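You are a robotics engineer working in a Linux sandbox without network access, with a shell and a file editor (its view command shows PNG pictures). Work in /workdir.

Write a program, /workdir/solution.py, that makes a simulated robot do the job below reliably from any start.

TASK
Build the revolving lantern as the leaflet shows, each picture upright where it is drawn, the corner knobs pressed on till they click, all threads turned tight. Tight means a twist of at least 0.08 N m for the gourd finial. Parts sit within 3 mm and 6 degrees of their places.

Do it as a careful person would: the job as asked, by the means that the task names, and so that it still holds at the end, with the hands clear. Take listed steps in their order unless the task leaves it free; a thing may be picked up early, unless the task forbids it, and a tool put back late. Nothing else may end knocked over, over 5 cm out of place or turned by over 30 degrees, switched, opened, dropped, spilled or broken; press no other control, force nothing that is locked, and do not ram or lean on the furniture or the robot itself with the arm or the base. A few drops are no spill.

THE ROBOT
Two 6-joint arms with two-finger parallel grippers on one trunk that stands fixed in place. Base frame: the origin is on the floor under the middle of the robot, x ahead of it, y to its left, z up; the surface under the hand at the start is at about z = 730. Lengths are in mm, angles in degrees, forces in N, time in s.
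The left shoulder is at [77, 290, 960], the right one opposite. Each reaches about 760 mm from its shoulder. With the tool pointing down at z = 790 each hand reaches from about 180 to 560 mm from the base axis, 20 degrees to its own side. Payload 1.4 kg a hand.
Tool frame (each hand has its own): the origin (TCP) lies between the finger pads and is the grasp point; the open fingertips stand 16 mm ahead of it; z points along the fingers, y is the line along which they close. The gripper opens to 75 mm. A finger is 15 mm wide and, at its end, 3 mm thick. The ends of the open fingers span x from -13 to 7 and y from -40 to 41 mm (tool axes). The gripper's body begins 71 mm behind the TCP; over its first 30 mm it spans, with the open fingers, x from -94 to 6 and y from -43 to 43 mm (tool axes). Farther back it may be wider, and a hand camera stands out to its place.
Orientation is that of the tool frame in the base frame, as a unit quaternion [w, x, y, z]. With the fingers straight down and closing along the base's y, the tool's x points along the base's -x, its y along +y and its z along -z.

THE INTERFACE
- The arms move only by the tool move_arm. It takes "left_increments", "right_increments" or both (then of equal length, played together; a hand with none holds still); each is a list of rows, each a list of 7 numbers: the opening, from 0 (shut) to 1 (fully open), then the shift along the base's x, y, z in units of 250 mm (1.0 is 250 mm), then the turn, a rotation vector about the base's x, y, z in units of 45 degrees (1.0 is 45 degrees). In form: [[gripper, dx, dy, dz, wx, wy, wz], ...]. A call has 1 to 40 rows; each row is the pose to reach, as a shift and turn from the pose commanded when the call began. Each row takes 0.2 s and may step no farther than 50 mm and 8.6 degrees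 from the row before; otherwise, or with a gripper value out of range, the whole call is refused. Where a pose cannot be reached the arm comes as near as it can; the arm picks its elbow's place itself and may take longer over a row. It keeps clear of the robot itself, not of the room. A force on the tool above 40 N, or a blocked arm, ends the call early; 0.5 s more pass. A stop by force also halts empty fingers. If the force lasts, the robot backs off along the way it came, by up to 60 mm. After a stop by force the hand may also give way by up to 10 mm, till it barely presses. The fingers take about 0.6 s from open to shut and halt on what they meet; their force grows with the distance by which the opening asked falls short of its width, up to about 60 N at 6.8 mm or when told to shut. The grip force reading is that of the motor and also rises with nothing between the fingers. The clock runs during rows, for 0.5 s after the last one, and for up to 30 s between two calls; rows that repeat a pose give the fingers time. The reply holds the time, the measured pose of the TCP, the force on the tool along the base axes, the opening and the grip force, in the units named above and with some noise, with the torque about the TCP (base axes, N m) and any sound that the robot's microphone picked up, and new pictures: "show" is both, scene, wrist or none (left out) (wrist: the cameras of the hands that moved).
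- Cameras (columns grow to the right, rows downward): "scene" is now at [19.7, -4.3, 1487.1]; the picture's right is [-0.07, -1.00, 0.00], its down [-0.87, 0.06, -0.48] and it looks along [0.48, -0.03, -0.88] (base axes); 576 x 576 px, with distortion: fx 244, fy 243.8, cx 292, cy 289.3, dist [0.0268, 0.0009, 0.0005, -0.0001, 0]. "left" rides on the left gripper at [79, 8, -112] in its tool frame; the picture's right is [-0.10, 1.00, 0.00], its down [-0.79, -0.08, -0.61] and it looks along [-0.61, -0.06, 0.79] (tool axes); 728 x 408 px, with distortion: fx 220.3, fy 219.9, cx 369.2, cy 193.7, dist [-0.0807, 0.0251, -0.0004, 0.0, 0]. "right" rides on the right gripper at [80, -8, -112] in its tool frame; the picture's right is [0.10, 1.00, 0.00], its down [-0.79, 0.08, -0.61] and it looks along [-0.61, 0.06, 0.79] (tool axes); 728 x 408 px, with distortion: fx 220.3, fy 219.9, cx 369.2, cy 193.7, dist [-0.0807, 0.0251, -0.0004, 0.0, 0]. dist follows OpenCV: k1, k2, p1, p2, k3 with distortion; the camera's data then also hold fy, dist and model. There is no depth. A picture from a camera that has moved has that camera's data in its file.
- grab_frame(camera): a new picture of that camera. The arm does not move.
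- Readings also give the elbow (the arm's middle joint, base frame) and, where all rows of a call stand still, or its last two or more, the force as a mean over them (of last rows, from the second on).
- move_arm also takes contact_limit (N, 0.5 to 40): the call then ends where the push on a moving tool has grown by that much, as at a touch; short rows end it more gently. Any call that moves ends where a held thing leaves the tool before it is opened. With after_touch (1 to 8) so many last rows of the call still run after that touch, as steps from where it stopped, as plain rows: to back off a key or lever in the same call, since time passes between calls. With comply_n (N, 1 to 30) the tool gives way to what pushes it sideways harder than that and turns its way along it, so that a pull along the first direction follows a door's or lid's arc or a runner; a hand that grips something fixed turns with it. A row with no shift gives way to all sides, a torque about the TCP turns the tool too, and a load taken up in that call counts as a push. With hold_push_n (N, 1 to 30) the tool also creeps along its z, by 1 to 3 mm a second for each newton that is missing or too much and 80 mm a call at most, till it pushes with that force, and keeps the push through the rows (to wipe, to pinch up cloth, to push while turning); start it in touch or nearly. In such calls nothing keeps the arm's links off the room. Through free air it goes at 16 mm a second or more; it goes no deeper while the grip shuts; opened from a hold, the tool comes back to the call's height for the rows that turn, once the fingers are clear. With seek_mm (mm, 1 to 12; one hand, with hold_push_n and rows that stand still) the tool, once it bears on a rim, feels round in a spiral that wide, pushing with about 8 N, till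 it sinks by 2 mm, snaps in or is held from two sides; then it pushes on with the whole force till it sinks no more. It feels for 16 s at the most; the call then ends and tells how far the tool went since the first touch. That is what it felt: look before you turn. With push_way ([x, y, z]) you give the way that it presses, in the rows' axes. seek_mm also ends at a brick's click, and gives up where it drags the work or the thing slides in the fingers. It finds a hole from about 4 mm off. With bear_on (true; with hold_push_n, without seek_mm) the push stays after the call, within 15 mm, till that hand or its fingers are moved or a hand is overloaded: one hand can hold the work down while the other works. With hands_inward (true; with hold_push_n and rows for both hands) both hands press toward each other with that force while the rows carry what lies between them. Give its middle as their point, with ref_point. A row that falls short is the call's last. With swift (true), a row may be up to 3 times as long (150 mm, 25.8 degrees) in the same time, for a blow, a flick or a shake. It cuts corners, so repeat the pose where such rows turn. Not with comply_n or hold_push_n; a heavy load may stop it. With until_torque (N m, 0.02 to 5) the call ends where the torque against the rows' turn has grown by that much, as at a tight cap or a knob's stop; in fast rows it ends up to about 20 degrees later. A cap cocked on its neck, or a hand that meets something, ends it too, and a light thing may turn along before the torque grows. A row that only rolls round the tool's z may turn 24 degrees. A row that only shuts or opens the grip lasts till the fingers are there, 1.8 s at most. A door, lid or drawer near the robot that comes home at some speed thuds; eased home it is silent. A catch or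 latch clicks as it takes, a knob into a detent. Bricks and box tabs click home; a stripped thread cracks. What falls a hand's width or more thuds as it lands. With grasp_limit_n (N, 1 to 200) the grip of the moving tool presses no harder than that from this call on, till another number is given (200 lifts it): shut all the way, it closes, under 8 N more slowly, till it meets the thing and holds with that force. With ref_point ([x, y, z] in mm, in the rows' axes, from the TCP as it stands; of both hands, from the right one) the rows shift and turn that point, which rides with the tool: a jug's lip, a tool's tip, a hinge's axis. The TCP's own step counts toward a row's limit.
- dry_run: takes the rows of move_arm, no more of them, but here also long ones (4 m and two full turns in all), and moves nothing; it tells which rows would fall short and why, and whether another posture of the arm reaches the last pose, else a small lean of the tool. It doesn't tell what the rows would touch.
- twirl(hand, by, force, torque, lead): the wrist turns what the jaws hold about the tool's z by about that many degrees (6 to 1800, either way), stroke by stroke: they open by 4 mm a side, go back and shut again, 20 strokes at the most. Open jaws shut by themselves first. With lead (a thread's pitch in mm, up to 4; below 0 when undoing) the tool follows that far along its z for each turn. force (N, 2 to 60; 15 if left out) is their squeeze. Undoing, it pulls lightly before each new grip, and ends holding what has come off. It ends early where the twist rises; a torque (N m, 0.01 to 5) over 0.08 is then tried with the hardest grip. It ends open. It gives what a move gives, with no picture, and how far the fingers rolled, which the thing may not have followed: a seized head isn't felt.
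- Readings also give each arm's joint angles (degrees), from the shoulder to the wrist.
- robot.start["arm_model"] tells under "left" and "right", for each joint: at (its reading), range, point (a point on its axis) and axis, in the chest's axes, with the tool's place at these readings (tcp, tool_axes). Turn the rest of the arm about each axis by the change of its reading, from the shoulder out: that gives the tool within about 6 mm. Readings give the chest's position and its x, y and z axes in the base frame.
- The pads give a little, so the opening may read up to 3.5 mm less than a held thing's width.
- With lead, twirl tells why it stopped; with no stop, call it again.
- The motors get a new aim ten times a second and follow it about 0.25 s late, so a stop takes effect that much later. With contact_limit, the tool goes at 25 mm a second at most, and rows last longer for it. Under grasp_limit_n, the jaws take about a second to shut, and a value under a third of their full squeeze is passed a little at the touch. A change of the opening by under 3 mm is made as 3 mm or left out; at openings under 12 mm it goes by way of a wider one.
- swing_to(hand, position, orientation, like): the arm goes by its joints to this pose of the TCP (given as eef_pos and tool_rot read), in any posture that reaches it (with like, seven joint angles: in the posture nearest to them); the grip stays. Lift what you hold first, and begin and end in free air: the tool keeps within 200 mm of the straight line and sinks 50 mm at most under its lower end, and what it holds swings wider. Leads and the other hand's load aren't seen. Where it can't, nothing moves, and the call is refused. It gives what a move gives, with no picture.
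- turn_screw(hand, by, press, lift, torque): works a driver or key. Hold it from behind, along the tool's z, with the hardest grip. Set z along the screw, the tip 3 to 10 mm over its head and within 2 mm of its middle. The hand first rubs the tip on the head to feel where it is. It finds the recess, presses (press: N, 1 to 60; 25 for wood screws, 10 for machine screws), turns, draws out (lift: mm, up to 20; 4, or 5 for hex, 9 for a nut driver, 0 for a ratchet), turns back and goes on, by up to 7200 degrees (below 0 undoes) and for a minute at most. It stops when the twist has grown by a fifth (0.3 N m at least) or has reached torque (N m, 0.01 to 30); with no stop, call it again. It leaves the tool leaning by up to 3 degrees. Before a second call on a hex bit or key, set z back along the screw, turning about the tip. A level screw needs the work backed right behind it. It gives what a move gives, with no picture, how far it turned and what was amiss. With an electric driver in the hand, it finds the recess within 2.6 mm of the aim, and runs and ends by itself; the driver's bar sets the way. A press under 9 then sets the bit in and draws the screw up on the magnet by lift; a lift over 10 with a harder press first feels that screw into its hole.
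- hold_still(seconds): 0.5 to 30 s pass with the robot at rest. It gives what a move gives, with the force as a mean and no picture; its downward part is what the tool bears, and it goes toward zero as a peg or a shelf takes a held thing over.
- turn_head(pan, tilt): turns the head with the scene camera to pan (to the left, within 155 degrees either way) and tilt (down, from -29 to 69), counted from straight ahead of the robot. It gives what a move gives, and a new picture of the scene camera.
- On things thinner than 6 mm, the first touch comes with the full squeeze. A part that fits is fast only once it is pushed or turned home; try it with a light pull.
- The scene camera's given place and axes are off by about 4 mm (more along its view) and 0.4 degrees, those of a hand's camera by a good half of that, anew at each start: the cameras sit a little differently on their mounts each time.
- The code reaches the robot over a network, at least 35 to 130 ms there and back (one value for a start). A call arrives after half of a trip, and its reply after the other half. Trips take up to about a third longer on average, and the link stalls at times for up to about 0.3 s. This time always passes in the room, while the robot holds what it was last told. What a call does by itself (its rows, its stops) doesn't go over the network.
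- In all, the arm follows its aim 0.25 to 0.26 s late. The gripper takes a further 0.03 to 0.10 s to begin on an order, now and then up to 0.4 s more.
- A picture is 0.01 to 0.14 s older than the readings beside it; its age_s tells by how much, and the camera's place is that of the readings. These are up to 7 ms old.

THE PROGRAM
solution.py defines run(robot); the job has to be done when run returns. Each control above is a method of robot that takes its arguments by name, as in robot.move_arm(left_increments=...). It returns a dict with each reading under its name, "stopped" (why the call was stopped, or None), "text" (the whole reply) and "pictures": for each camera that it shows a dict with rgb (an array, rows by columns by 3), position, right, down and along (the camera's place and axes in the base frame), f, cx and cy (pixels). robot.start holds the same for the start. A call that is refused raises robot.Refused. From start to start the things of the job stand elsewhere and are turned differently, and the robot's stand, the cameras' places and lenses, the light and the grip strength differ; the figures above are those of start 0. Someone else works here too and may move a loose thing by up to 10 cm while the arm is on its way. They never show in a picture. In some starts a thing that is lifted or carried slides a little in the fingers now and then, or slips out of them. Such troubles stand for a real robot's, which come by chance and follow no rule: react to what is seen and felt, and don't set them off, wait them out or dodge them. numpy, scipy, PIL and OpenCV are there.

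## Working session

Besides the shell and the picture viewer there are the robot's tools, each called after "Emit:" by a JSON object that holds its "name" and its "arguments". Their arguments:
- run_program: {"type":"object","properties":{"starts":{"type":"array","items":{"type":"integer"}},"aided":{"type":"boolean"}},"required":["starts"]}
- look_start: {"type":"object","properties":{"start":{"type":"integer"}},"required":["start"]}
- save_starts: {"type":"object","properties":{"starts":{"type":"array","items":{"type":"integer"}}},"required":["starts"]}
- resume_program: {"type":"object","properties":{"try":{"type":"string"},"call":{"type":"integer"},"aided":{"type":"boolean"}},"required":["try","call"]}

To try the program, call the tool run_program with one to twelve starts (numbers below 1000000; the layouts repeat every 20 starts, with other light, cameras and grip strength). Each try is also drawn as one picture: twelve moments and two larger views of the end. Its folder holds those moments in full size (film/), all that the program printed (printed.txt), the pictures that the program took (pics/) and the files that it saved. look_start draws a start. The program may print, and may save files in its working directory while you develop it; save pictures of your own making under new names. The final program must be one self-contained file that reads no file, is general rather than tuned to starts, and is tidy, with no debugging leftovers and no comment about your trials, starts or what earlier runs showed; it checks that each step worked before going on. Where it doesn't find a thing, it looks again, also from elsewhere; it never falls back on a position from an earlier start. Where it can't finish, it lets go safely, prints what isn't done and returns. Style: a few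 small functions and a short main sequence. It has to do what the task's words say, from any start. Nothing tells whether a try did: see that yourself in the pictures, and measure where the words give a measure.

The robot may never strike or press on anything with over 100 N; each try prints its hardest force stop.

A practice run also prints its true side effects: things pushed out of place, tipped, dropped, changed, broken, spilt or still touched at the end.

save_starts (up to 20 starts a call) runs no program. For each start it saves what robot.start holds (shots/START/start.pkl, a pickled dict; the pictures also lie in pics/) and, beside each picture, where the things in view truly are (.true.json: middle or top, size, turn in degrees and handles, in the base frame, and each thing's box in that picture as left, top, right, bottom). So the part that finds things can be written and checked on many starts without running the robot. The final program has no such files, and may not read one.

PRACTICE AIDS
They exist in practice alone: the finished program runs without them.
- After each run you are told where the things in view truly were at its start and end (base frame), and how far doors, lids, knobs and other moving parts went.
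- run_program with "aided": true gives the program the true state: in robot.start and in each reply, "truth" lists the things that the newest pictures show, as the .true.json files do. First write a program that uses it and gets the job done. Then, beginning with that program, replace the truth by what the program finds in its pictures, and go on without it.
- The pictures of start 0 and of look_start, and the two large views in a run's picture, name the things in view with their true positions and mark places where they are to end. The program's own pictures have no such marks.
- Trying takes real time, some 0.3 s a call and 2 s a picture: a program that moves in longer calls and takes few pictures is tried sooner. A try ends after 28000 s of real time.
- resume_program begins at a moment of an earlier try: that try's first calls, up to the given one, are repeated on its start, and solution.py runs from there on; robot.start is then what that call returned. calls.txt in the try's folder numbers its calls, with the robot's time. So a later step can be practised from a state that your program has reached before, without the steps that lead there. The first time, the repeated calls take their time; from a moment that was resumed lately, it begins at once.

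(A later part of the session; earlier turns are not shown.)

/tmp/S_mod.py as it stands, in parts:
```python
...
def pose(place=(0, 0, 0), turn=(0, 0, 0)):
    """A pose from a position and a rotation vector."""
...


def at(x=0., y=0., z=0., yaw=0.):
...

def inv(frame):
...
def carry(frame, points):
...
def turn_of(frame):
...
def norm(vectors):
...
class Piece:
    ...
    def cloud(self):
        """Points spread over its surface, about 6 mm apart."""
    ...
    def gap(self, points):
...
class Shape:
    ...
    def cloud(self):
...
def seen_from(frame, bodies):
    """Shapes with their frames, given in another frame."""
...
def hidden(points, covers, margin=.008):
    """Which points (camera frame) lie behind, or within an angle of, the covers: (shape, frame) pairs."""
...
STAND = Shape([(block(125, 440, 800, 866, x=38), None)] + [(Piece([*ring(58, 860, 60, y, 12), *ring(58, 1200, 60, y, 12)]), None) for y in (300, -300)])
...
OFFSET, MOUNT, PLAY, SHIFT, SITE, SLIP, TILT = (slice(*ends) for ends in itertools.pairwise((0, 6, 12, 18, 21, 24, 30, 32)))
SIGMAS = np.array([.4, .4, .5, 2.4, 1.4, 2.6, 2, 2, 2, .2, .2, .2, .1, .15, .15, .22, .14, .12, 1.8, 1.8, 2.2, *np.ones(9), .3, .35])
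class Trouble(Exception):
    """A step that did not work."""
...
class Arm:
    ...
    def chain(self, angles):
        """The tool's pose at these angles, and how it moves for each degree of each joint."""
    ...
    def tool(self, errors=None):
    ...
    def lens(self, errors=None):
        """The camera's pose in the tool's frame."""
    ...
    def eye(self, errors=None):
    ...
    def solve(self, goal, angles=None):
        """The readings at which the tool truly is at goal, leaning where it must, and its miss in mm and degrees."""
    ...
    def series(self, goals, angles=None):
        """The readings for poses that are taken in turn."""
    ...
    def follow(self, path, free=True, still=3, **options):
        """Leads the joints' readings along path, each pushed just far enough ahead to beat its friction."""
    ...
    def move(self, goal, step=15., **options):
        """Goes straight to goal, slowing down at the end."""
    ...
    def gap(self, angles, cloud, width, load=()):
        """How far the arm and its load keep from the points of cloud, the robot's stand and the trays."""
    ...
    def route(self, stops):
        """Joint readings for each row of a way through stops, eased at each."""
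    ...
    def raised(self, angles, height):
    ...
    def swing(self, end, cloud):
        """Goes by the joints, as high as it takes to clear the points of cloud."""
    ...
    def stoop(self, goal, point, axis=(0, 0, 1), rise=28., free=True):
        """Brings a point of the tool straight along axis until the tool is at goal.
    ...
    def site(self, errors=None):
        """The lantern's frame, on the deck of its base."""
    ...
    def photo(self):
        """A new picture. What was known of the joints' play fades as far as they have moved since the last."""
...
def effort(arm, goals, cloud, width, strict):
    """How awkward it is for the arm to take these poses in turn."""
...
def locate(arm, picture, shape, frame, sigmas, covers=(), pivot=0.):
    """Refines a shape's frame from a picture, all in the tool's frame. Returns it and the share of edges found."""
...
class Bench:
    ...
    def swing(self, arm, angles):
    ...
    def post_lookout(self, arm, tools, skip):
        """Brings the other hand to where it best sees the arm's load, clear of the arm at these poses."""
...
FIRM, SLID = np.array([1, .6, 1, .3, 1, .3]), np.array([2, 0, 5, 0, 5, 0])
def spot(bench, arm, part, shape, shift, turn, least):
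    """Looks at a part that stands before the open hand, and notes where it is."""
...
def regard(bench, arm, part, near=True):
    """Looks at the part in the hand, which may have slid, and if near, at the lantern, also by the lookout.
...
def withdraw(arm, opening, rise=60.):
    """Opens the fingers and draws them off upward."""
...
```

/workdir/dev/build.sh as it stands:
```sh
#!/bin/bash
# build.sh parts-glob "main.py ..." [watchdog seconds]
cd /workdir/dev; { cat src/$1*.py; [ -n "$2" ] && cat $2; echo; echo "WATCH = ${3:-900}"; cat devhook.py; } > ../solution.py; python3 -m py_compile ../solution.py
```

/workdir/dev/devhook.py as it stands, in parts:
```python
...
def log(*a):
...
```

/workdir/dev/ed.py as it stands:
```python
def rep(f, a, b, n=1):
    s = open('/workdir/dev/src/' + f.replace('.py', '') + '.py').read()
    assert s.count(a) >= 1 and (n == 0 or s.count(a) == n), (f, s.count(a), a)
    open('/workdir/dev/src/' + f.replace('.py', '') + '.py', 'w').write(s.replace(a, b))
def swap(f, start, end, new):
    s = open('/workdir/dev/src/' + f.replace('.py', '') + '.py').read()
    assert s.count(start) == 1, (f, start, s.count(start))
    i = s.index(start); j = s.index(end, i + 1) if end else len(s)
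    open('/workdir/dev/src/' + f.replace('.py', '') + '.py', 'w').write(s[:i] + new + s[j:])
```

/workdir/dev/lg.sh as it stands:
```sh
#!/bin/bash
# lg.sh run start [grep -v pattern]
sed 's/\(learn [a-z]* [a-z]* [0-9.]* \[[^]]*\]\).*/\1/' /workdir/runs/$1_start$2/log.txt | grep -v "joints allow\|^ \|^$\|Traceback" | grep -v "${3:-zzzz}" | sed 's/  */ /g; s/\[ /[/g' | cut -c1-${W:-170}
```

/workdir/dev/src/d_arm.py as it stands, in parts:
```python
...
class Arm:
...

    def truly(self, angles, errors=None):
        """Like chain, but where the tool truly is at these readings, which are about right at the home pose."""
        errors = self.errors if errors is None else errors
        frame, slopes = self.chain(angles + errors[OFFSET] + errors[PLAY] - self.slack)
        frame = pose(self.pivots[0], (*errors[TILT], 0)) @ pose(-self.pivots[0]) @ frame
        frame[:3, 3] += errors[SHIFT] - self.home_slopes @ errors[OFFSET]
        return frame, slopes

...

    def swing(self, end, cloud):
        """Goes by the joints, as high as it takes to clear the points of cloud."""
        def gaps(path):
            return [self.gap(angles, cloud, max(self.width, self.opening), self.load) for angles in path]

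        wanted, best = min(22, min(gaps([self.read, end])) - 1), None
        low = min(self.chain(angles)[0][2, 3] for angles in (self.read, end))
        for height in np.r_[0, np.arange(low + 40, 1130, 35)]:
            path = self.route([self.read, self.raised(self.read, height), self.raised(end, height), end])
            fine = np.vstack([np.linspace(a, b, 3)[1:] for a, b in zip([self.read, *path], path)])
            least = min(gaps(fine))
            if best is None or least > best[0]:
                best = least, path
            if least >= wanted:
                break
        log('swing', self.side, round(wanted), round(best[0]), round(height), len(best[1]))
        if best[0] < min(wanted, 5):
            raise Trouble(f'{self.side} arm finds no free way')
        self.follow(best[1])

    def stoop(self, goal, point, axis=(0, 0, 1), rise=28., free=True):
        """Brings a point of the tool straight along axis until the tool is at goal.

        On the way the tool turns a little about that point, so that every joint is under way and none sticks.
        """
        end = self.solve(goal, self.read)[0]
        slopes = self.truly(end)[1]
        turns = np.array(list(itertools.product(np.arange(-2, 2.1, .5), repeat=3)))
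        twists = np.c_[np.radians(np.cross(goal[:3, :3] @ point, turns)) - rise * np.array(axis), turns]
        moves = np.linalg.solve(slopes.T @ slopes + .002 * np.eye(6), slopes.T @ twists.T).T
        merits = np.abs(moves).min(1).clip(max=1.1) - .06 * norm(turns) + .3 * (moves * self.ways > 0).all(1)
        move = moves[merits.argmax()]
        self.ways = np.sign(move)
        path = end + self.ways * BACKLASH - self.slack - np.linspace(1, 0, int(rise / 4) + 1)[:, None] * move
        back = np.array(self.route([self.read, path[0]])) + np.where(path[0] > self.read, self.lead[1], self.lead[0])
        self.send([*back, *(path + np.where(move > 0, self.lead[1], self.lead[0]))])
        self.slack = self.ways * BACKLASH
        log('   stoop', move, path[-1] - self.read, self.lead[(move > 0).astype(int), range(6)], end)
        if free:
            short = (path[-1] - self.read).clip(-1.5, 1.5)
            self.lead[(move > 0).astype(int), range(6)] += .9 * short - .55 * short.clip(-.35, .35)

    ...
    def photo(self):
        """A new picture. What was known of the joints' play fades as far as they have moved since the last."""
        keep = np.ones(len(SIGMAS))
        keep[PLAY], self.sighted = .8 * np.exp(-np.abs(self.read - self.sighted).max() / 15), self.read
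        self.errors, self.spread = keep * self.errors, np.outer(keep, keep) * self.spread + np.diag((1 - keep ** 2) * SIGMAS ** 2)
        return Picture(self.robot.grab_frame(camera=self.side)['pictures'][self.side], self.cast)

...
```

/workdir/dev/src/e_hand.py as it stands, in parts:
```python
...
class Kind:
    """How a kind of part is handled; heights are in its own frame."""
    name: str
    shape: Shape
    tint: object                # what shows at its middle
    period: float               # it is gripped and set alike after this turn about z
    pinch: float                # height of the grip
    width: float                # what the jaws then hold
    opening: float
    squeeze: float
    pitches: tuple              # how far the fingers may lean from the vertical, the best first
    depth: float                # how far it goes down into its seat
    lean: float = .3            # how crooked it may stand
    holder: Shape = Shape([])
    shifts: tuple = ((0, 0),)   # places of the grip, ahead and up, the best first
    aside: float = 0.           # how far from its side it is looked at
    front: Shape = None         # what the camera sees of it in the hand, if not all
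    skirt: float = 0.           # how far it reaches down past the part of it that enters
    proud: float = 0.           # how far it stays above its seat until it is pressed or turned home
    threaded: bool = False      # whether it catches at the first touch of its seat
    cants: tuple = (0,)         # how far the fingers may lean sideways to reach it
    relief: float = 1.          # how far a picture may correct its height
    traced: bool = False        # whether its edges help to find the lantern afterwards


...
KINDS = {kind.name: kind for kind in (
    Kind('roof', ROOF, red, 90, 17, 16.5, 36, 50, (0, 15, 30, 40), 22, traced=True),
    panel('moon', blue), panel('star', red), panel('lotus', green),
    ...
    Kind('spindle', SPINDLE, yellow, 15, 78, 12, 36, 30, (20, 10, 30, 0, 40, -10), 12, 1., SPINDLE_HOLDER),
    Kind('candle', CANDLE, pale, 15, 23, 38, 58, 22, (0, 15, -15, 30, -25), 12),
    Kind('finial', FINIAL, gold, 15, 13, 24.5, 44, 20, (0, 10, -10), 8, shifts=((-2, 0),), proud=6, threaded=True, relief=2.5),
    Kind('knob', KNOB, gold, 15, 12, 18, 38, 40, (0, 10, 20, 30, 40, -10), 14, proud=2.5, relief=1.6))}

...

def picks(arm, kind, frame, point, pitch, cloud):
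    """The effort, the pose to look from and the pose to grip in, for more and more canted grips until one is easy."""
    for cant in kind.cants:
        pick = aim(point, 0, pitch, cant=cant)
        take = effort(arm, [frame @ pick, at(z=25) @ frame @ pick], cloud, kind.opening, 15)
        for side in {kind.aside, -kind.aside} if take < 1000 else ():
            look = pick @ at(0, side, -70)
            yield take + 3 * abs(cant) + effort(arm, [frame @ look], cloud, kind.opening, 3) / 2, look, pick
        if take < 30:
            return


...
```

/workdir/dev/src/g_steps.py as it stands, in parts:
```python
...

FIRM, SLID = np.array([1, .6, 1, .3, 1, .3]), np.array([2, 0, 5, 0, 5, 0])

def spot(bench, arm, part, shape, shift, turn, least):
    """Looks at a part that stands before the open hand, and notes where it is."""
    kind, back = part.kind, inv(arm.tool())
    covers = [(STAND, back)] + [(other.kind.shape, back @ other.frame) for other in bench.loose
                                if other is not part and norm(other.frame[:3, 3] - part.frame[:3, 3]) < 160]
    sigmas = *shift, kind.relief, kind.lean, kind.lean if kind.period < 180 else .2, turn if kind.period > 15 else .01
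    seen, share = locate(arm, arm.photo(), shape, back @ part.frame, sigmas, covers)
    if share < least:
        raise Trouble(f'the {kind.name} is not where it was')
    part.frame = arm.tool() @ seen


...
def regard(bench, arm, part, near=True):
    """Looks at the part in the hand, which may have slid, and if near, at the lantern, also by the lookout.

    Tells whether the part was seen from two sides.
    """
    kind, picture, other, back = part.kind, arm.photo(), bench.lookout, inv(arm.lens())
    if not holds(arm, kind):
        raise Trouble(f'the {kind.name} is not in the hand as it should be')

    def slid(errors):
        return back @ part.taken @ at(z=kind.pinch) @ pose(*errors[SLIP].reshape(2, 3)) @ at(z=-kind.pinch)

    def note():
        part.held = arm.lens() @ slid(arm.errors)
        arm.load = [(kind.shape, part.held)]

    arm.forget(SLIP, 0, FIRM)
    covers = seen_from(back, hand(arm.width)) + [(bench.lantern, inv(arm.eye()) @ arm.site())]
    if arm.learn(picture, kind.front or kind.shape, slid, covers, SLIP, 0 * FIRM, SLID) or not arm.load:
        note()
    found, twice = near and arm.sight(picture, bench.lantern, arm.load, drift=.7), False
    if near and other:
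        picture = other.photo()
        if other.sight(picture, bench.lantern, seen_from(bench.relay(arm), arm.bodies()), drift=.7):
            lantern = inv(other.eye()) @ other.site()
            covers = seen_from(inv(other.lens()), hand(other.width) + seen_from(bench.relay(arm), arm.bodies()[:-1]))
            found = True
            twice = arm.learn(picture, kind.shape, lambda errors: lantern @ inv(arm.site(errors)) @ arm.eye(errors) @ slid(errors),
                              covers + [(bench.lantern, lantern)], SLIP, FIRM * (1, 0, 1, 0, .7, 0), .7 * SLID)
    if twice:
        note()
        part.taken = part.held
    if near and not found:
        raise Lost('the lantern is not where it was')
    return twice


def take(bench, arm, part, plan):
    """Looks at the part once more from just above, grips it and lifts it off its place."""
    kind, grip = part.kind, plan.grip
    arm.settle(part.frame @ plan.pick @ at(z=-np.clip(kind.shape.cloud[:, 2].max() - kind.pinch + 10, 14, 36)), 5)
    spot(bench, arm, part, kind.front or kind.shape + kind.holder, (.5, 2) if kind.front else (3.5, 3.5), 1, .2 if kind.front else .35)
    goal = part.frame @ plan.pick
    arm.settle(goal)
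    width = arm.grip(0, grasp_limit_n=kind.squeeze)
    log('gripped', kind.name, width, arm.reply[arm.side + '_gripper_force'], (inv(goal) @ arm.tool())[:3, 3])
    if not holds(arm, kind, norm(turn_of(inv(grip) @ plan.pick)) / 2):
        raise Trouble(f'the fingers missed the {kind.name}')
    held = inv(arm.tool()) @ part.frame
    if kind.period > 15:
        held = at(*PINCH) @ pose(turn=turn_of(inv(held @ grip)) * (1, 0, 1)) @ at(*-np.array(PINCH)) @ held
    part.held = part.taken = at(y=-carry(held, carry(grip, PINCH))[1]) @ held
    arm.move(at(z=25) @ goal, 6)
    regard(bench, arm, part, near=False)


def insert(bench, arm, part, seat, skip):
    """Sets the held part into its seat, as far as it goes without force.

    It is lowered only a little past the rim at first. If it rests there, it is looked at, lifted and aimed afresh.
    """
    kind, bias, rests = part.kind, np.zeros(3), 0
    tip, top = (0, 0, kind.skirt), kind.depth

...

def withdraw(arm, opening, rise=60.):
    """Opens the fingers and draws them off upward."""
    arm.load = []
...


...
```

```bash
cd /workdir/dev; for a in "72 481 537" "79 475 556" "68 392 478"; do set -- $a; echo "--- $1"; W=130 ./lg.sh 040 $1 'stops so far: .$\|stoop\|swing\|learn\|STUCK\|settle\|locate' | awk -F'[[|]' -v a=$2 -v b=$3 '$2>=a && $2<b' | sed 's/|[0-9]*\]//' | head -48; done
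```

```text
--- 72
[481 inspect left carp panel 0.76 [0.06 -0.05 1.59] [0.1 0.03 -0.49]
[481 ===== star panel
[483 plan 37 pitch 44 [7.19 0. 120.86] yaws -89 -90 [-14.2 9.83 127.57 54.64 50.33 -108.62] cant 0
[489 gripped star panel 2.4 31.4 [0.4 0.11 0.42]
[491 lookout 0.07 37 True [-37.79 -143.41 182.99]
[494 over [-3.69 3.36 159.53]
[495 lower [0 0 133] lag [-1.21 -0.57 -3.03] [0.34 0.17 -0.13] [4.8, -3.4, 0.5]
[497 hover [-1.24 0.48 130.32]
[498 lower [0 0 133] lag [-0.67 -0.24 -2.47] [0.07 0.33 -0.14] [5.7, -4.3, 1.4]
[500 hover [-0.31 -0.1 130.45]
[501 lower [0. 0. 120.] lag [-0.21 -3.12 7.74] [-0.86 -0.26 -0.13] [7.0, -4.7, 4.7]
[503 END True [0.09 -2.02 128.68] [-0.95 -0.24 -0.07]
[504 lower [0. 0. 120.] lag [0.13 -7.08 7.77] [-1.4 -0.39 -0.51] [7.0, -5.0, 3.5]
[506 END True [0.15 -7.7 126.08] [-1.16 -0.45 -0.49]
[507 lower [0.07 -0.8 120. ] lag [-0.88 -3.8 5.88] [-0.87 -0.14 -0.53] [4.3, -4.6, 1.6]
[509 END True [-1.98 -4.42 125.59] [-0.88 -0.1 -0.6 ]
[510 lower [0.69 0.9 120. ] lag [0.73 -3.21 6.91] [-0.92 -0.56 -0.18] [5.9, -5.8, 3.8]
[512 END True [2.17 -2.35 128.25] [-1.09 -0.48 -0.01]
[513 lower [-1.36 -0.24 120. ] lag [0.14 -3.83 7.15] [-0.93 -0.01 -0.39] [6.7, -5.5, 4.0]
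[515 END True [-2.22 -4.45 126.06] [-0.79 0.07 -0.5 ]
[516 lower [1.35 -0.86 120. ] lag [-0.61 -1.3 4.87] [-0.13 -0.2 -0.02] [5.0, -4.3, 2.3]
[518 END True [1.6 -2.11 125.04] [-0.27 -0.14 -0.03]
[519 lower [-0.46 1.73 120. ] lag [-0.3 -2.56 6.81] [-0.63 -0.21 -0.17] [6.3, -5.2, 4.9]
[521 END True [-0.49 -1.35 128.27] [-0.49 -0.28 -0.12]
[522 lower [-0.9 -1.74 120. ] lag [0.09 -4.8 7.6 ] [-1.03 -0.16 -0.25] [6.5, -5.4, 2.9]
[524 END True [-1.91 -6.43 126.22] [-0.9 -0.15 -0.42]
[525 lower [1.99 0.72 120. ] lag [-0.39 0.23 1.04] [0.2 0.09 -0.12] [5.9, -5.7, 2.7]
[526 lower [1.99 0.72 113. ] lag [-0.8 -0.4 -0.64] [0.11 0.26 -0.06] [7.8, -5.7, 3.3]
[528 entered [2. 1.32 111.88]
[529 lower [1.99 0.72 -3. ] lag [-0.89 0.12 4.96] [-0.26 0.31 0.31] [-0.8, 0.5, 3.0]
[531 END False [1.8 2.65 2.92] [-0.17 0. 0.86]
[536 inspect right star panel 0.77 [0.27 0.34 -0.87] [-0.77 -0.13 0.04]
--- 79
[475 inspect left star panel 0.76 [0.01 0.15 1.52] [-0.34 -0. -0.39]
[475 ===== lotus panel
[477 TEXT dry_run left hand would fall short: row 6, 7 (row 6: the arm would meet the other arm; short by 24.0 mm and 14.0 de
[477 plan 37 pitch 44 [-4.81 0. 120.86] yaws 88 0 [12.95 33.13 93.91 64.71 130.91 105.14] cant 0
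[484 gripped lotus panel 2.4 31.0 [-0.64 -0.89 -0.65]
[488 lookout 0.08 18 False [88.23 -191.38 173.55]
[491 over [-4.27 -0.86 149.78]
[492 lower [0 0 133] lag [-0.3 0.41 0.37] [0.25 0.13 -0.09] [3.2, -8.6, 4.4]
[494 hover [0.59 1.05 133.15]
[495 lower [0. 0. 120.] lag [-0.02 0.2 4.43] [-0.43 -0.17 -0.19] [1.3, -7.0, 2.8]
[497 END True [0.03 0.54 124.42] [-0.43 -0.2 -0.38]
[498 lower [0. 0. 120.] lag [2.18 -0.62 6.72] [-0.59 -0.65 0.16] [2.3, -7.6, 4.2]
[500 END True [0.52 -1.14 128.14] [-0.54 -1.08 -0. ]
[501 lower [0.07 -0.8 120. ] lag [4.09 -2.95 8.02] [-0.9 -1.25 0.24] [2.6, -8.5, 3.9]
[503 END True [5.31 -2.71 126.42] [-0.72 -0.74 0.31]
[504 lower [0.69 0.9 120. ] lag [1.16 0.02 6.88] [-0.59 -0.57 -0.02] [2.2, -8.5, 5.1]
[506 END True [0.78 -0.68 128.37] [-0.87 -1.3 -0.01]
[507 lower [-1.36 -0.24 120. ] lag [1.84 -1.98 7.46] [-0.99 -0.69 -0.14] [3.4, -7.8, 5.4]
[509 END True [0.3 -2.08 127.97] [-0.75 -0.6 -0.27]
[510 lower [1.35 -0.86 120. ] lag [4.77 -2.36 8.6 ] [-0.98 -1.23 0.21] [1.5, -6.0, 3.9]
[512 END True [7.46 -2.09 127.18] [-0.79 -0.62 0.21]
[513 lower [-0.46 1.73 120. ] lag [1.14 -2.86 7.17] [-0.72 -0.62 0.06] [2.1, -8.0, 3.9]
[515 END True [0.6 -2.74 127.95] [-1.07 -0.86 0.06]
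[516 lower [-0.9 -1.74 120. ] lag [-0.9 0.83 -1.14] [0.04 -0.02 -0.07] [3.0, -7.9, 3.0]
[517 lower [-0.9 -1.74 113. ] lag [-1.16 1.55 -2.71] [0.38 0.17 -0. ] [-1.2, 0.7, 1.1]
[519 entered [-1.47 1.23 108.85]
[520 lower [-0.9 -1.74 -3. ] lag [0.54 2.98 9.71] [0.03 -0.19 0.2 ] [-1.4, 0.0, 5.8]
[522 TROUBLE the lantern is not where it was
[526 lantern 0.20761715974290154 0.17623083125718808 [348.15 -57.42]
[531 lookout 0.08 18 False [86.09 -190.09 169.78]
[534 over [-3.66 3.13 154.34]
[535 lower [0 0 133] lag [-1.48 -0.18 0.37] [0.08 0.02 -0.05] [2.5, -8.4, 2.2]
[537 hover [-0.51 0.17 133.83]
[538 lower [0. 0. 120.] lag [1.93 -1.22 7.26] [-0.69 -0.49 0.01] [2.2, -7.4, 4.6]
[540 END True [0.58 -1.28 128.85] [-0.64 -0.98 -0.03]
[541 lower [0. 0. 120.] lag [4.74 -2.53 8.66] [-0.97 -1.18 0.41] [1.6, -8.9, 5.1]
[543 END True [6.2 -1.87 127.72] [-0.85 -0.74 0.24]
[544 lower [0.07 -0.8 120. ] lag [-0.38 0.72 0.47] [0.16 0.04 0.1 ] [3.2, -9.0, 2.7]
[545 lower [0.07 -0.8 113. ] lag [-0.38 0.17 0.6 ] [0.09 -0. 0.06] [3.0, -8.0, 3.4]
[547 entered [-0.29 -1.58 112.92]
[548 lower [0.07 -0.8 -3. ] lag [1.25 0.27 3.88] [-0.4 0.04 0.05] [-1.0, 1.0, 3.2]
[550 END True [1.01 -0.39 1.4 ] [-0.08 -0.22 0.4 ]
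[555 inspect right lotus panel 0.87 [0.8 0.31 0.81] [-0.11 -0.1 0.51]
--- 68
[392 inspect left moon panel 0.75 [0.15 0. 2.55] [-0.03 0.17 -0.18]
[392 ===== carp panel
[394 plan 18 pitch 30 [-22.77 0. 121.79] yaws -92 0 [-2.21 18.67 110.33 49.26 61.28 -96.55] cant 0
[400 gripped carp panel 2.5 30.2 [-0.11 -3.27 -1.37]
[402 lookout 0.07 45 True [96.79 -146.21 130.35]
[405 over [-6.32 0.75 153.58]
[406 lower [0 0 133] lag [-0.1 0.16 -0.15] [-0.07 0.05 -0.07] [3.7, -4.1, 2.6]
[408 hover [0.69 0.06 133.23]
[409 lower [0. 0. 120.] lag [1.72 0.74 5.76] [-0.01 -0.45 -0.28] [3.6, -3.7, 3.5]
[411 END True [1.31 1.08 128. ] [-0.08 -0.89 0.26]
[412 lower [0. 0. 120.] lag [3.68 0.3 7.98] [-0.54 -0.93 -0.09] [3.4, -3.4, 5.0]
[414 END True [1.62 0.13 129.32] [-0.54 -1.01 0.22]
[415 lower [0.07 -0.8 120. ] lag [4.74 0.16 9.32] [-0.57 -1.29 -0.1 ] [4.2, -4.0, 4.7]
[417 END True [1.98 -0.67 131.03] [-0.42 -1.48 0.25]
[418 lower [0.69 0.9 120. ] lag [-0.55 0.28 0.28] [0.15 0.08 0.04] [4.2, -5.7, 2.8]
[419 lower [0.69 0.9 113. ] lag [-0.27 0.03 0.55] [-0.23 0.27 0.03] [2.7, -6.5, 2.0]
[421 entered [3.21 -0.99 109.12]
[422 lower [0.69 0.9 -3. ] lag [0.11 -3.81 9.22] [-0.78 -0.4 -0.45] [-0.2, -0.1, 6.7]
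[424 TROUBLE the lantern is not where it was
[428 lantern 0.26473094484697174 0.08741135294551602 [346.65 -73.88]
[433 lookout 0.09 48 False [-45.37 -145.93 174.59]
[436 over [-0.27 5.53 154.49]
[437 lower [0 0 133] lag [0.1 0.04 0.51] [-0.2 0.04 0.08] [4.3, -5.0, 2.9]
[439 hover [-0.37 -0.11 133.29]
[440 lower [0. 0. 120.] lag [1.8 0.35 6.35] [-0.46 -0.62 -0.07] [3.5, -3.4, 3.1]
[442 END False [-0.88 0.31 123.55] [-0.26 -0.37 0.61]
[443 lower [0. 0. 120.] lag [0.09 1.03 -0.45] [0.16 0.09 0.2 ] [5.1, -4.4, 2.8]
[444 lower [0. 0. 113.] lag [-0.69 0.03 -1.23] [-0.13 0.05 0.06] [3.4, -5.2, 2.2]
[446 entered [2.06 0.28 114.25]
[447 lower [0. 0. -3.] lag [-0.38 -0.11 11.29] [-0.31 -0.64 -0.38] [-0.9, 0.5, 6.8]
[449 END False [6.47 -2.4 13.31] [-0.51 -1.17 -1.09]
[451 lower [0.07 -0.8 120. ] lag [3.96 -4.83 13.05] [-1.42 -1.25 0.18] [3.2, -3.2, 5.0]
[453 END True [-1.13 -5.79 127.88] [-1.25 -1.1 0.46]
[454 lower [0.69 0.9 120. ] lag [1.8 1.48 5.49] [-0.18 -0.6 0.12] [3.7, -3.7, 3.5]
[456 END True [-0.17 2.72 127.27] [-0.25 -0.34 0.26]
[457 lower [-1.36 -0.24 120. ] lag [3.11 -0.3 7.55] [-0.49 -1.07 -0.03] [3.6, -3.6, 4.2]
[459 END True [0.85 -0.49 127.4 ] [-0.26 -1.36 -0.05]
[460 lower [1.35 -0.86 120. ] lag [6.07 -0.26 7.39] [-0.41 -1.44 0.28] [3.4, -5.3, 3.6]
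[462 END True [10.76 -1.17 127.07] [-0.23 -0.85 0.17]
[463 lower [-0.46 1.73 120. ] lag [1.44 0.01 7.34] [-0.45 -0.75 -0.09] [2.7, -4.0, 4.3]
[465 END True [-0.45 1.62 126.46] [-0.53 -0.96 -0.31]
[466 lower [-0.9 -1.74 120. ] lag [-0.08 1.4 0.56] [0.28 -0.05 0.2 ] [3.6, -3.2, 2.1]
[467 lower [-0.9 -1.74 113. ] lag [1.95 2.05 1.81] [0.16 -0.25 0.44] [2.8, -5.0, 3.2]
[469 entered [0.8 -0.17 114.55]
[470 lower [-0.9 -1.74 -3. ] lag [-0.54 0.61 2.49] [0.05 0.13 -0.12] [0.1, 1.5, 2.6]
[472 END True [-1.77 -0.07 -0.8 ] [0.08 0.4 0.31]
[477 inspect right carp panel 0.77 [-0.4 0.24 -1.65] [-0.47 0.06 -0.25]
```

```bash
cd /workdir/dev; for d in ../runs/040_start* ../runs/039_start* ../runs/038_start*; do [ -f $d/log.txt ] || continue; awk '/===== finial/{f=1} f&&/END|twist|finial [0-9-]/{print; n++} n>=5{exit}' $d/log.txt | sed 's/\[[0-9]*|[0-9]*\] //; s/  */ /g; s/\[ /[/g' | sed 's/\] \[.*/]/' | tr '\n' ';' | cut -c1-230 | sed "s/^/${d##*/} /"; echo; done | grep -v '^$'
```

```text
040_start63 gripped finial 24.3 17.6 [0.35 0.23 -0.71];END True [-0.2 0.27 6.97];twist -46 0.09 24.3 [0.17 0.34 6.03];twist -92 0.1 24.3 [-0.05 -0.43 5.83];finial 6.3 [-2.36 1.19 -1.16];
040_start65 gripped finial 23.8 16.5 [-1.02 1.41 -0.93];END False [0.68 1.35 4.74];twist -74 0.04 23.5 [-1.92 0.74 -0.23];twist -92 0.09 23.5 [-1.97 0.62 -0.28];finial 6.0 [-4.12 1.2 -0.15];
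040_start67 gripped finial 24.1 17.4 [-2.46 0.03 -0.6 ];END True [0.35 0.24 6.31];twist -67 0.05 24.1 [0.17 -1.34 4.97];twist -92 0.07 24.1 [-0.97 -1.65 4.88];finial 6.0 [-0.26 1.75 0.59];
040_start72 gripped finial 24.2 17.0 [0.31 0.51 -0.33];END True [0.02 0.52 6.42];twist -46 0.07 24.0 [0.27 0.35 5.26];twist -92 0.02 24.0 [-1.06 -0.58 5.15];finial 6.7 [-1.62 0.27 -0.32];
040_start73 gripped finial 24.1 16.8 [0.34 -0.24 1.97];END True [0.03 0.75 6.16];twist -47 0.08 23.9 [0.2 -0.56 4.68];twist -92 0.1 23.9 [-0.96 -0.92 4.5 ];finial 6.4 [-2.5 -0.04 -2.69];
040_start75 gripped finial 24.1 15.2 [-0.09 -0.2 0.43];END True [1.04 0.16 7.1 ];twist -71 0.11 24.1 [0.42 -0.83 6.29];twist -92 0.1 24.1 [-0.05 -0.72 6.24];finial 6.6 [-2.52 0.25 0.42];
040_start76 gripped finial 23.9 16.5 [0.71 -1.18 0.69];END False [1.15 0.36 5.83];twist -46 0.11 23.9 [2.2 -2.93 -1.71];twist -92 0.11 23.9 [0.15 -4.04 -1.74];finial 6.7 [-2.75 -0.52 -3.1 ];
040_start78 gripped finial 24.1 18.7 [-0.52 0.75 -0.16];END True [-0.29 0.34 6.11];twist 43 0.07 24.1 [1.61 -0.67 5.4 ];twist -16 0.08 24.1 [-0.08 -0.94 5.15];twist -76 0.08 24.1 [-0.81 -0.27 4.68];
040_start79 gripped finial 24.3 18.5 [1.23 -0.23 0.15];END True [-0.21 0.6 6.02];twist -47 0.06 24.3 [0.38 0.05 4.64];twist -92 0.07 24.3 [-1.05 -0.83 4.37];finial 6.7 [-1.93 0.29 -1.32];
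038_start0 gripped finial 24.2 16.2 [0.52 0.77 0.51];END True [0.25 0.81 5.41];twist -68 0.08 24.2 [-0.01 -0.62 4.03];twist -92 0.11 24.2 [-0.38 -1.18 4.06];finial 6.0 [-2.63 0.1 -2.79];
038_start13 gripped finial 24.3 16.8 [0.69 -0.99 -0.07];END True [-0.4 -0.2 7.07];END False [0.64 0.32 8.26];END False [0.65 0.23 7.62];END False [0.45 0.19 7.43];
038_start17 gripped finial 24.3 16.3 [-0.66 -0.4 -0.57];END True [-0.07 0.2 7.05];
038_start2 gripped finial 24.2 16.9 [-0.68 0.41 -0.47];END True [0.75 -2.55 6.24];
038_start5 gripped finial 22.4 19.3 [-2.37 -0.68 -4.16];END False [0.44 -0.07 1.92];twist -66 0.06 21.8 [-8.09 4.34 -10.79];twist -91 0.06 21.8 [-7.44 4.35 -10.82];finial 6.0 [-3.65 0.27 -0.43];
038_start9 gripped finial 22.9 19.8 [-2.58 -0.97 -2.02];END True [0.31 -0.05 6.55];twist -69 0.07 22.6 [-0.43 -1.66 2.61];twist -92 0.04 22.6 [-0.94 -2.51 2.47];finial 6.0 [-1.64 1.71 -0.2 ];
```

```bash
cd /workdir/dev; cp -r src src_old7; cat > /tmp/e1.py <<'EOF'
import sys; sys.path.insert(0, '/workdir/dev')
from ed import *
# 1 stale play
rep('d_arm', """    def truly(self, angles, errors=None):
        \"\"\"Like chain, but where the tool truly is at these readings, which are about right at the home pose.\"\"\"
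        errors = self.errors if errors is None else errors
        frame, slopes = self.chain(angles + errors[OFFSET] + errors[PLAY] - self.slack)
""", """    def fade(self, angles):
        \"\"\"How much of the play that was seen in the last picture is left at these angles.\"\"\"
        return np.exp(-(np.abs(angles - self.sighted).max() / 20) ** 2)

    def truly(self, angles, errors=None):
        \"\"\"Like chain, but where the tool truly is at these readings, which are about right at the home pose.\"\"\"
        errors = self.errors if errors is None else errors
        frame, slopes = self.chain(angles + errors[OFFSET] + errors[PLAY] * self.fade(angles) - self.slack)
""")
rep('d_arm', """        \"\"\"A new picture. What was known of the joints' play fades as far as they have moved since the last.\"\"\"
        keep = np.ones(len(SIGMAS))
        keep[PLAY], self.sighted = .8 * np.exp(-np.abs(self.read - self.sighted).max() / 15), self.read
""", """        \"\"\"A new picture, in which the joints' play may have changed.\"\"\"
        keep = np.ones(len(SIGMAS))
        keep[PLAY], self.sighted = .8 * self.fade(self.read), self.read
""")
# 2 swing
swap('d_arm', "    def swing(self, end, cloud):", "    def stoop(", '''    def swing(self, end, cloud):
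        """Goes by the joints, as high as it takes to clear the points of cloud, the more the farther from its ends."""
        def survey(path):
            return (np.array([self.gap(angles, cloud, max(self.width, self.opening), self.load) for angles in path]),
                    np.array([self.chain(angles)[0][:3, 3] for angles in path]))

        (tight, ends), best = survey([self.read, end]), None
        for height in np.r_[0, np.arange(ends[:, 2].min() + 40, 1130, 35)]:
            path = self.route([self.read, self.raised(self.read, height), self.raised(end, height), end])
            gaps, places = survey(np.vstack([np.linspace(a, b, 3)[1:] for a, b in zip([self.read, *path], path)]))
            margin = (gaps - (tight - 1.5 + .3 * norm((places[:, None] - ends)[..., :2])).min(1).clip(max=30)).min()
            if best is None or margin > best[0] + 1:
                best = margin, gaps.min(), path
            if margin >= 0:
                break
        log('swing', self.side, tight, round(best[0]), round(best[1]), round(height), len(best[2]))
        if best[1] < min(5, *tight - 1.5):
            raise Trouble(f'{self.side} arm finds no free way')
        self.follow(best[2])

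''')
# 3 spin
rep('e_hand', """    relief: float = 1. ", """ if False else "    relief: float = 1.          # how far a picture may correct its height\n", """    relief: float = 1.          # how far a picture may correct its height
    spin: float = 0.            # how far it may turn about z in the fingers
""")
rep('e_hand', "(0, 15, 30, 40), 22, traced=True)", "(0, 15, 30, 40), 22, spin=6, traced=True)")
# 4 the stand
rep('e_hand', '''def picks(arm, kind, frame, point, pitch, cloud):''', '''def masked(arm, tool, shape, frame):
    """Whether the robot's stand hides much of a shape from the hand's camera."""
    back = inv(tool @ arm.lens())
    return hidden(carry(back @ frame, shape.cloud[::4]), [(STAND, back)]).mean() > .3


def picks(arm, kind, frame, point, pitch, cloud):''')
rep('e_hand', """            yield take + 3 * abs(cant) + effort(arm, [frame @ look], cloud, kind.opening, 3) / 2, look, pick
""", """            blind = 200 * masked(arm, frame @ look, kind.shape, frame) + 15 * masked(arm, frame @ pick, kind.shape, frame)
            yield take + 3 * abs(cant) + blind + effort(arm, [frame @ look], cloud, kind.opening, 3) / 2, look, pick
""")
rep('g_steps', """    kind, back = part.kind, inv(arm.tool())
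    covers = [(STAND, back)]""", """    kind, picture, back = part.kind, arm.photo(), inv(arm.tool())
    covers = [(STAND, back)]""")
rep('g_steps', "locate(arm, arm.photo(), shape, back @ part.frame, sigmas, covers)", "locate(arm, picture, shape, back @ part.frame, sigmas, covers)")
rep('g_steps', """    spot(bench, arm, part, kind.front or kind.shape + kind.holder, (.5, 2) if kind.front else (3.5, 3.5), 1, .2 if kind.front else .35)
""", """    shape, shift, least = (kind.front, (.5, 2), .2) if kind.front else (kind.shape + kind.holder, (3.5, 3.5), .35)
    if not masked(arm, arm.tool(), shape, part.frame):
        spot(bench, arm, part, shape, shift, 1, least)
""")
rep('g_steps', """    kind, picture, other, back = part.kind, arm.photo(), bench.lookout, inv(arm.lens())
    if not holds""", """    kind, picture, other, back = part.kind, arm.photo(), bench.lookout, inv(arm.lens())
    loose = np.array([2, 0, 5, 0, 5, kind.spin])
    if not holds""")
rep('g_steps', "FIRM, SLID = np.array([1, .6, 1, .3, 1, .3]), np.array([2, 0, 5, 0, 5, 0])", "FIRM = np.array([1, .6, 1, .3, 1, .3])")
rep('g_steps', "[(bench.lantern, inv(arm.eye()) @ arm.site())]\n", "seen_from(inv(arm.eye()), [(bench.lantern, arm.site()), (STAND, at())])\n")
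rep('g_steps', "SLIP, 0 * FIRM, SLID)", "SLIP, 0 * FIRM, loose)")
rep('g_steps', ".7 * SLID)", ".7 * loose)")
# 5, 6 insert
swap('g_steps', "def insert(bench", "def withdraw(", '''class Setting:
    """The way of a held part into its seat. Heights and offsets are the part's, from where it is to end."""

    def __init__(self, bench, part, seat):
        self.bench, self.arm, self.part, self.kind, self.seat = bench, part.arm, part, part.kind, seat
        self.tip, self.bias, self.rests = (0, 0, part.kind.skirt), np.zeros(3), 0

    def goal(self, height, aside=(0, 0)):
        return at(*np.r_[aside, height] - self.bias) @ self.arm.site() @ self.seat @ inv(self.part.held)

    def place(self):
        return carry(self.arm.tool() @ self.part.held, self.tip) + self.bias - carry(self.arm.site() @ self.seat, self.tip)

    def look(self):
        return regard(self.bench, self.arm, self.part)

    def lower(self, height, aside, afresh, free=False):
        """Goes down to a height, afresh from above or on from where it is. Returns by how much the part missed that."""
        if afresh:
            self.arm.stoop(self.goal(height, aside), carry(self.part.held, self.tip), free=free)
        else:
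            self.arm.move(self.goal(height, aside), 6, free=False)
        log('lower', np.r_[aside, height], 'lag', self.place() - (*aside, height), turn_of(self.arm.tool() @ self.part.held @ inv(self.arm.site() @ self.seat)), self.arm.reply[self.arm.side + '_ft_force'])
        return self.place() - (*aside, height)

    def hover(self):
        """Lines the part up just over its seat. Tells whether it was seen there from two sides."""
        for _ in range(3):
            lag, twice = self.lower(self.kind.depth + 7, (0, 0), True, True), self.look()
            log('hover', twice, self.place())
            if norm(lag) < 3 and norm(self.place()[:2]) < 4:
                break
        return twice

    def arrive(self, skip):
        """Brings the part over its seat, and the other hand to a place from where it sees the part."""
        stops = [self.goal(height) for height in (self.kind.depth + self.kind.skirt + 30, self.kind.depth + 7, 0)]
        self.bench.post_lookout(self.arm, stops, skip)
        self.bench.swing(self.arm, self.arm.solve(stops[0])[0])
        self.look()
        log('over', self.place())
        if self.kind.skirt:
            self.arm.move(self.goal(self.kind.depth + 30), 8)
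        for more in range(1, self.kind.posts):
            if self.hover():
                return
            self.bench.post_lookout(self.arm, stops, skip + more)
        self.hover()

    def descend(self, top, aside, afresh):
        """Lowers the part from a height in stages, and stops as soon as it rests on something."""
        arm, kind = self.arm, self.kind
        for stage, height in enumerate(np.unique(np.maximum(top - np.array([6, 13, 999]), kind.proud - 3))[::-1]):
            arm.caught |= kind.threaded
            if self.lower(height, aside, afresh and not stage)[2] > 3.2:
                break
            if stage and height > 50:
                self.look()
                log('entered', self.place())
                if norm(self.place()[:2]) > 3.5:
                    break
        if kind.front and 4.5 < self.place()[2] < 40:
            self.weave()

    def weave(self):
        """Sways a panel on the last of its way, so that an edge that runs beside its groove slips into it."""
        across = (self.arm.site() @ self.seat)[:2, 1]
        heights = np.r_[np.linspace(self.place()[2], 35, 6), np.linspace(35, -3, 31)]
        goals = [self.goal(height, 3 * np.sin(step * np.pi / 4) * across) for step, height in enumerate(heights)]
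        self.arm.follow(self.arm.series(goals, self.arm.read), free=False)
        log('weave', self.place())

    def correct(self, twice):
        """A part that rests on the rim tells its true height, which one camera alone judges poorly."""
        sight = carry(self.arm.tool() @ self.part.held, self.tip) - self.arm.eye()[:3, 3]
        self.rests += 1
        miss = np.clip(self.kind.depth - self.place()[2], -3, 3)
        self.bias = (self.bias + sight / sight[2] * miss / min(self.rests, 2)) * (not twice)


def insert(bench, arm, part, seat, skip):
    """Sets the held part into its seat, as far as it goes without force.

    It is lowered only a little past the rim at first. If it rests there, it is lifted, looked at and aimed afresh.
    """
    kind, setting, top, onward = part.kind, Setting(bench, part, seat), part.kind.depth, False
    setting.arrive(skip)
    for turn in range(14):
        aside = carry(at(yaw=137.5 * turn), (.6 * np.sqrt(max(turn - 1, 0)), 0, 0))[:2] * (top == kind.depth and not arm.caught)
        setting.descend(top, aside, not (onward or arm.caught))
        twice, place = setting.look(), setting.place()
        log('END', twice, place, turn_of(arm.tool() @ part.held @ inv(arm.site() @ seat)))
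        off, height = norm(place[:2]), place[2]
        if height < kind.proud + 5 and off < (2.5 if kind.threaded else 5):
            return
        log('STUCK')
        onward = not onward and off < 2 and height < kind.depth + .3
        top = height - 5 if onward or height < kind.depth - 25 and off < 4 and turn % 3 < 2 else kind.depth
        if top == kind.depth and not arm.caught:
            if height < kind.depth - 5:
                arm.move(setting.goal(kind.depth + 7), 6)
            else:
                setting.correct(twice)
            setting.hover()
    raise Trouble(f'the {kind.name} does not go into its seat')


''')
rep('e_hand', "    traced: bool = False ", "    posts: int = 3              # from how many places the other hand tries to see it over its seat\n    traced: bool = False ")
rep('e_hand', "(0, 15, -15, 30, -25), 12),", "(0, 15, -15, 30, -25), 12, posts=1),")
rep('e_hand', "threaded=True, relief=2.5)", "threaded=True,\n         relief=2.5, posts=5)")
EOF
python3 /tmp/e1.py && ./build.sh '[a-h]' '' 4000 && timeout 500 python3 fake.py 5 2>&1 | tail -30
```

```text
plan 19 pitch 30 [-22.8   0.  121.8] yaws 89 -90 [  7.6  21.1 107.6  55.7 119.5  97.6] cant 0
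lookout 0.12 54 True [ -43.5 -145.3  128.5]
===== carp panel
plan 63 pitch 30 [-22.8   0.  121.8] yaws 89 0 [  5.2  56.1  51.3  61.7 120.7  94.8] cant 14
lookout 0.07 54 True [ -43.5 -145.3  128.5]
===== star panel
plan 108 pitch 57 [  5.5   0.  119.6] yaws 89 -90 [ 12.1  43.5  82.7  70.8 145.  109.7] cant 0
lookout 0.11 47 True [ -43.5 -145.3  128.5]
===== lotus panel
plan 51 pitch 50 [  6.4   0.  120.3] yaws 89 0 [  8.5  57.1  54.2  78.1 139.1 101.4] cant 0
lookout 0.09 21 False [ -43.5 -240.3  173.5]
===== roof
plan 8 pitch 30 [-2.8  0.  25.8] yaws 0 0 [-19.3  57.1  72.8  22.3  80.5 -16.9] cant 0
lookout 0.05 34 False [ 89.7 145.3 174.2]
===== knob
plan 6 pitch 10 [ 0.4  0.  21.2] yaws -31 -30 [ 23.6  37.2 107.9  25.6  88.3  -7.2] cant 0
lookout 0.47 53 False [ -43.5 -145.3  128.5]
===== knob
plan 19 pitch 30 [-2.8  0.  20.8] yaws -31 0 [ 18.4  36.2 114.2   0.8  83.4 -10.8] cant 0
lookout 0.42 53 False [  29.6 -145.   129.2]
===== knob
plan 15 pitch 20 [-1.2  0.  21.1] yaws -31 -60 [ 16.6  54.1  76.9  30.2  84.7 -13.5] cant 0
lookout 0.48 21 False [  87.5 -192.5  223.5]
===== knob
plan 24 pitch 40 [-4.3  0.  20.2] yaws -1 -30 [ 17.3  54.9  82.9   4.  100.1  12.9] cant 0
lookout 0.32 25 True [  87.5 -192.5  223.5]
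===== finial
plan 4 pitch 10 [-1.6  0.  22.2] yaws -30 30 [-31.5  44.4  94.6  31.7  89.9  -1.5] cant 0
lookout 0.24 31 False [ 26.5 190.3 173.5]
cpu 65.95866680145264 sim 1256.1000000000001
```

```bash
cd /workdir/runs; grep -H "not in the hand\|left the\|slipped\|thud\|leaves\|lost its\|slid" 03[0-9]_*/log.txt 040_*/log.txt | sed 's/\/log.txt:/ /; s/  */ /g' | cut -c1-200 | awk '{k=$1; c[k]++; if (c[k]<=3) print}' | head -70
```

```text
036_start5 [20|52] TEXT move_arm stopped in row 4 (right hand): the held thing left the tool; the commanded pose is now the measured one
036_start5 [21|53] TROUBLE right arm stopped: stopped in row 4 (right hand): the held thing left the tool; the commanded pose is now the measured one
036_start5 [42|107] TEXT move_arm stopped in row 4 (right hand): the held thing left the tool; the commanded pose is now the measured one
038_start13 [882|1910] TEXT move_arm stops so far: 1 | stopped in row 4 (right hand): the held thing left the tool; the commanded pose is now the measured one
038_start13 [882|1910] TROUBLE right arm stopped: stopped in row 4 (right hand): the held thing left the tool; the commanded pose is now the measured one
038_start17 [720|1491] TEXT move_arm heard: pop, thud, thud, thud, thud
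038_start17 [810|1655] TEXT move_arm heard: pop, pop, pop, thud, thud, thud, thud | stops so far: 1 | stopped in row 15 (right hand): the arm was blocked (hand on something outside); the commanded pos
038_start2 [137|257] TEXT move_arm stopped in row 6 (right hand): the held thing left the tool; the commanded pose is now the measured one
038_start2 [137|257] TROUBLE right arm stopped: stopped in row 6 (right hand): the held thing left the tool; the commanded pose is now the measured one
038_start5 [835|1678] TEXT move_arm heard: thud | stops so far: 2
039_start18 [20|46] TEXT move_arm stopped in row 17 (right hand): the held thing left the tool; the commanded pose is now the measured one
039_start18 [20|46] TROUBLE right arm stopped: stopped in row 17 (right hand): the held thing left the tool; the commanded pose is now the measured one
040_start65 [713|1510] TEXT move_arm heard: thud
```

```bash
cd /workdir/dev; ls -d ../runs/03[5-9]_* | sed 's/.*runs\///' | tr '\n' ' '; echo; W=150 ./lg.sh 038 2 'stops so far: .$\|stoop\|learn\|identify' | awk -F'[[|]' '$2>=122 && $2<215' | head -50; echo; W=150 ./lg.sh 036 5 'stops so far: .$\|stoop\|learn\|identify' | head -30; W=150 ./lg.sh 039 18 'stops so far: .$\|stoop\|learn\|identify' | head -24
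```

```text
035_start11 035_start13 035_start17 035_start2 035_start3 035_start4 035_start5 035_start6 035_start7 035_start9 036_start0 036_start11 036_start17 036_start2 036_start3 036_start4 036_start5 036_start6 036_start7 036_start9 037_start0 037_start5 038_start0 038_start13 038_start17 038_start2 038_start4 038_start5 038_start6 038_start9 039_start0 039_start1 039_start10 039_start11 039_start13 039_start14 039_start18 039_start3 039_start5 039_start6 039_start7 039_start8 
[123|233] locate 1.0 [-0.08 -0.05 0.75 0.28 -0.05 -0.02]
[123|233] inspect left candle 1.0 [-0.08 -0.05 0.75] [0.28 -0.05 -0.02]
[124|233] locate 1.0 [-0.42 -0.72 1.68 0.14 -0.08 0.04]
[124|233] inspect right candle 1.0 [-0.42 -0.72 1.68] [0.14 -0.08 0.04]
[124|233] ===== candle
[126|233] plan 66 pitch 0 [2. 0. 32.] yaws 31 30 [-17.81 24.93 126.43 28.11 89.68 -48.4 ]
[126|233] swing right 20 21 0 15
[128|239] locate 0.9 [0.08 -2.39 0.07 -0. 0. 0. ]
[129|243] settle [-0.5 0.25 0.78]
[130|243] locate 0.81 [0.6 0.28 -1.83 -0.02 0.13 0. ]
[131|247] settle [-1.29 0.82 -1.35]
[132|249] gripped candle 36.7 16.7 [0.64 1.32 1.36]
[135|251] swing left 22 41 0 7
[136|255] lookout 0.53 16 False [-44.13 146.57 169.45]
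[136|255] swing right 19 23 0 14
[137|257] TEXT move_arm stopped in row 6 (right hand): the held thing left the tool; the commanded pose is now the measured one
[137|257] TROUBLE right arm stopped: stopped in row 6 (right hand): the held thing left the tool; the commanded pose is now the measured one
[140|264] swing left 22 26 0 20
[142|270] swing right 22 61 0 11
[145|273] swing left 22 38 0 15
[148|278] swing left 22 37 0 10
[151|281] swing left 22 38 0 7
[154|284] swing left 22 62 0 9
[156|287] swing left 22 76 0 11
[158|291] swing right 22 93 0 9
[161|294] swing right 22 110 0 9
[164|297] swing right 22 129 0 8
[167|300] swing right 22 81 0 11
[169|304] identified 14 of 18 missing ['knob', 'finial']
[171|304] plan 65 pitch 0 [2. 0. 32.] yaws -25 30 [-16.22 29.87 118.33 31.45 89.79 8.65]
[171|304] swing right 22 38 0 11
[173|309] locate 0.78 [5.57 8.07 0.26 -0.01 -0.02 0. ]
[174|313] settle [-0.74 1.24 0.08]
[175|313] locate 0.57 [1.12 0.14 -1.16 -0.01 0.02 -0. ]
[176|317] settle [-0.95 0.26 -0.98]
[177|319] gripped candle 36.4 16.8 [0.95 -0.16 0.98]
[180|321] swing left 22 28 0 20
[181|328] lookout 0.53 14 False [-42.62 148. 173.88]
[181|328] swing right 22 27 835 21
[184|333] over [-3.14 1.83 42.35]
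[185|339] lower [0. 0. 17.] lag [-0.35 -0.8 -0.1 ] [-0.15 -0.14 0.08] [0.2, -0.3, 1.7]
[187|339] hover [-0.32 -2.47 16.13]
[188|344] lower [0. 0. 6.] lag [0.51 0.09 0.74] [0.02 0.05 -0.11] [-0.7, -0.4, 2.0]
[189|346] lower [0. 0. -1.] lag [-0.13 -0.29 0.93] [-0.2 0.04 0.07] [1.0, 0.9, 4.3]
[190|348] lower [0. 0. -3.] lag [0.55 -1.18 2.6 ] [-0.14 0.09 -0.14] [1.3, 0.1, 4.6]
[192|348] END True [-1.4 -0.94 0.72] [-0.39 0.57 0.12]
[197|358] locate 1.0 [-0.82 -0.26 0.8 0.43 -0.06 0. ]
[197|358] inspect left candle 1.0 [-0.82 -0.26 0.8 ] [0.43 -0.06 0. ]
[198|358] locate 1.0 [-0.6 -0.89 1.06 0.24 -0.09 0.01]
[198|358] inspect right candle 1.0 [-0.6 -0.89 1.06] [0.24 -0.09 0.01]

[0|0] swing left 22 41 0 7
[1|3] swing right 22 73 0 17
[3|7] lantern 0.39 [574.96 -79.23] -23.655341276211622
[4|7] swing right 22 53 0 16
[7|24] swing right 22 47 0 13
[10|28] swing right 22 42 0 25
[13|35] shift 19 pitch 30 -25 -> 0 [400. -45.]
[13|35] swing right 22 26 864 12
[19|50] base width 25.7
[20|52] TEXT move_arm stopped in row 4 (right hand): the held thing left the tool; the commanded pose is now the measured one
[21|53] TROUBLE right arm stopped: stopped in row 4 (right hand): the held thing left the tool; the commanded pose is now the measured one
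[23|58] swing right 22 28 904 23
[25|64] lantern 0.38 [574.56 -78.16] -23.97476284100656
[26|64] swing right 22 55 0 16
[29|80] swing right 22 49 0 13
[32|84] swing right 22 47 0 25
[35|91] shift 19 pitch 30 -25 -> 0 [400. -50.]
[35|91] swing right 22 26 864 12
[41|106] base width 25.7
[42|107] TEXT move_arm stopped in row 4 (right hand): the held thing left the tool; the commanded pose is now the measured one
[43|108] TROUBLE right arm stopped: stopped in row 4 (right hand): the held thing left the tool; the commanded pose is now the measured one
[45|113] swing right 22 23 880 22
[47|119] lantern 0.38 [573.24 -76.84] -24.79646176530443
[48|119] swing right 22 56 0 16
[51|135] swing right 22 48 0 14
[54|139] swing right 22 43 0 25
[57|146] shift 19 pitch 30 -25 -> 0 [400. -55.]
[57|146] swing right 22 26 864 12
[63|160] base width 0.0
[67|166] shift 19 pitch 30 -25 -> 0 [400. -55.]
[0|0] swing left 22 65 0 6
[1|2] swing right 22 87 0 19
[3|8] base 0.4 [481.62 -79.79] -16.45102646647234
[4|8] swing right 22 50 0 16
[7|20] swing right 22 65 0 10
[10|24] swing right 22 61 0 18
[13|29] shift 12 pitch 0 -16 -> -7 [350. -55.]
[13|29] swing right 22 52 0 6
[16|36] settle [-0.5 -0.64 -0.43]
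[18|39] settle [0.58 0.21 1.07]
[19|41] base width 26.1
[20|46] TEXT move_arm stopped in row 17 (right hand): the held thing left the tool; the commanded pose is now the measured one
[20|46] TROUBLE right arm stopped: stopped in row 17 (right hand): the held thing left the tool; the commanded pose is now the measured one
[23|52] swing right 22 23 881 22
[25|57] base 0.35 [369.83 -69.09] -16.155341276211633
[26|57] swing right 22 48 0 18
[29|71] swing right 22 67 0 10
[32|74] swing right 22 66 0 18
[35|79] shift 8 pitch 0 -16 -> -7 [350. -55.]
[35|79] swing right 22 52 0 6
[38|86] settle [0.03 -0.64 0.26]
[40|90] settle [-0.11 -0.07 0.38]
[41|92] base width 26.1
[42|97] carried 26.1 [-0.9 -2.85 0.56] [1.3, -0.8, 4.0]
```

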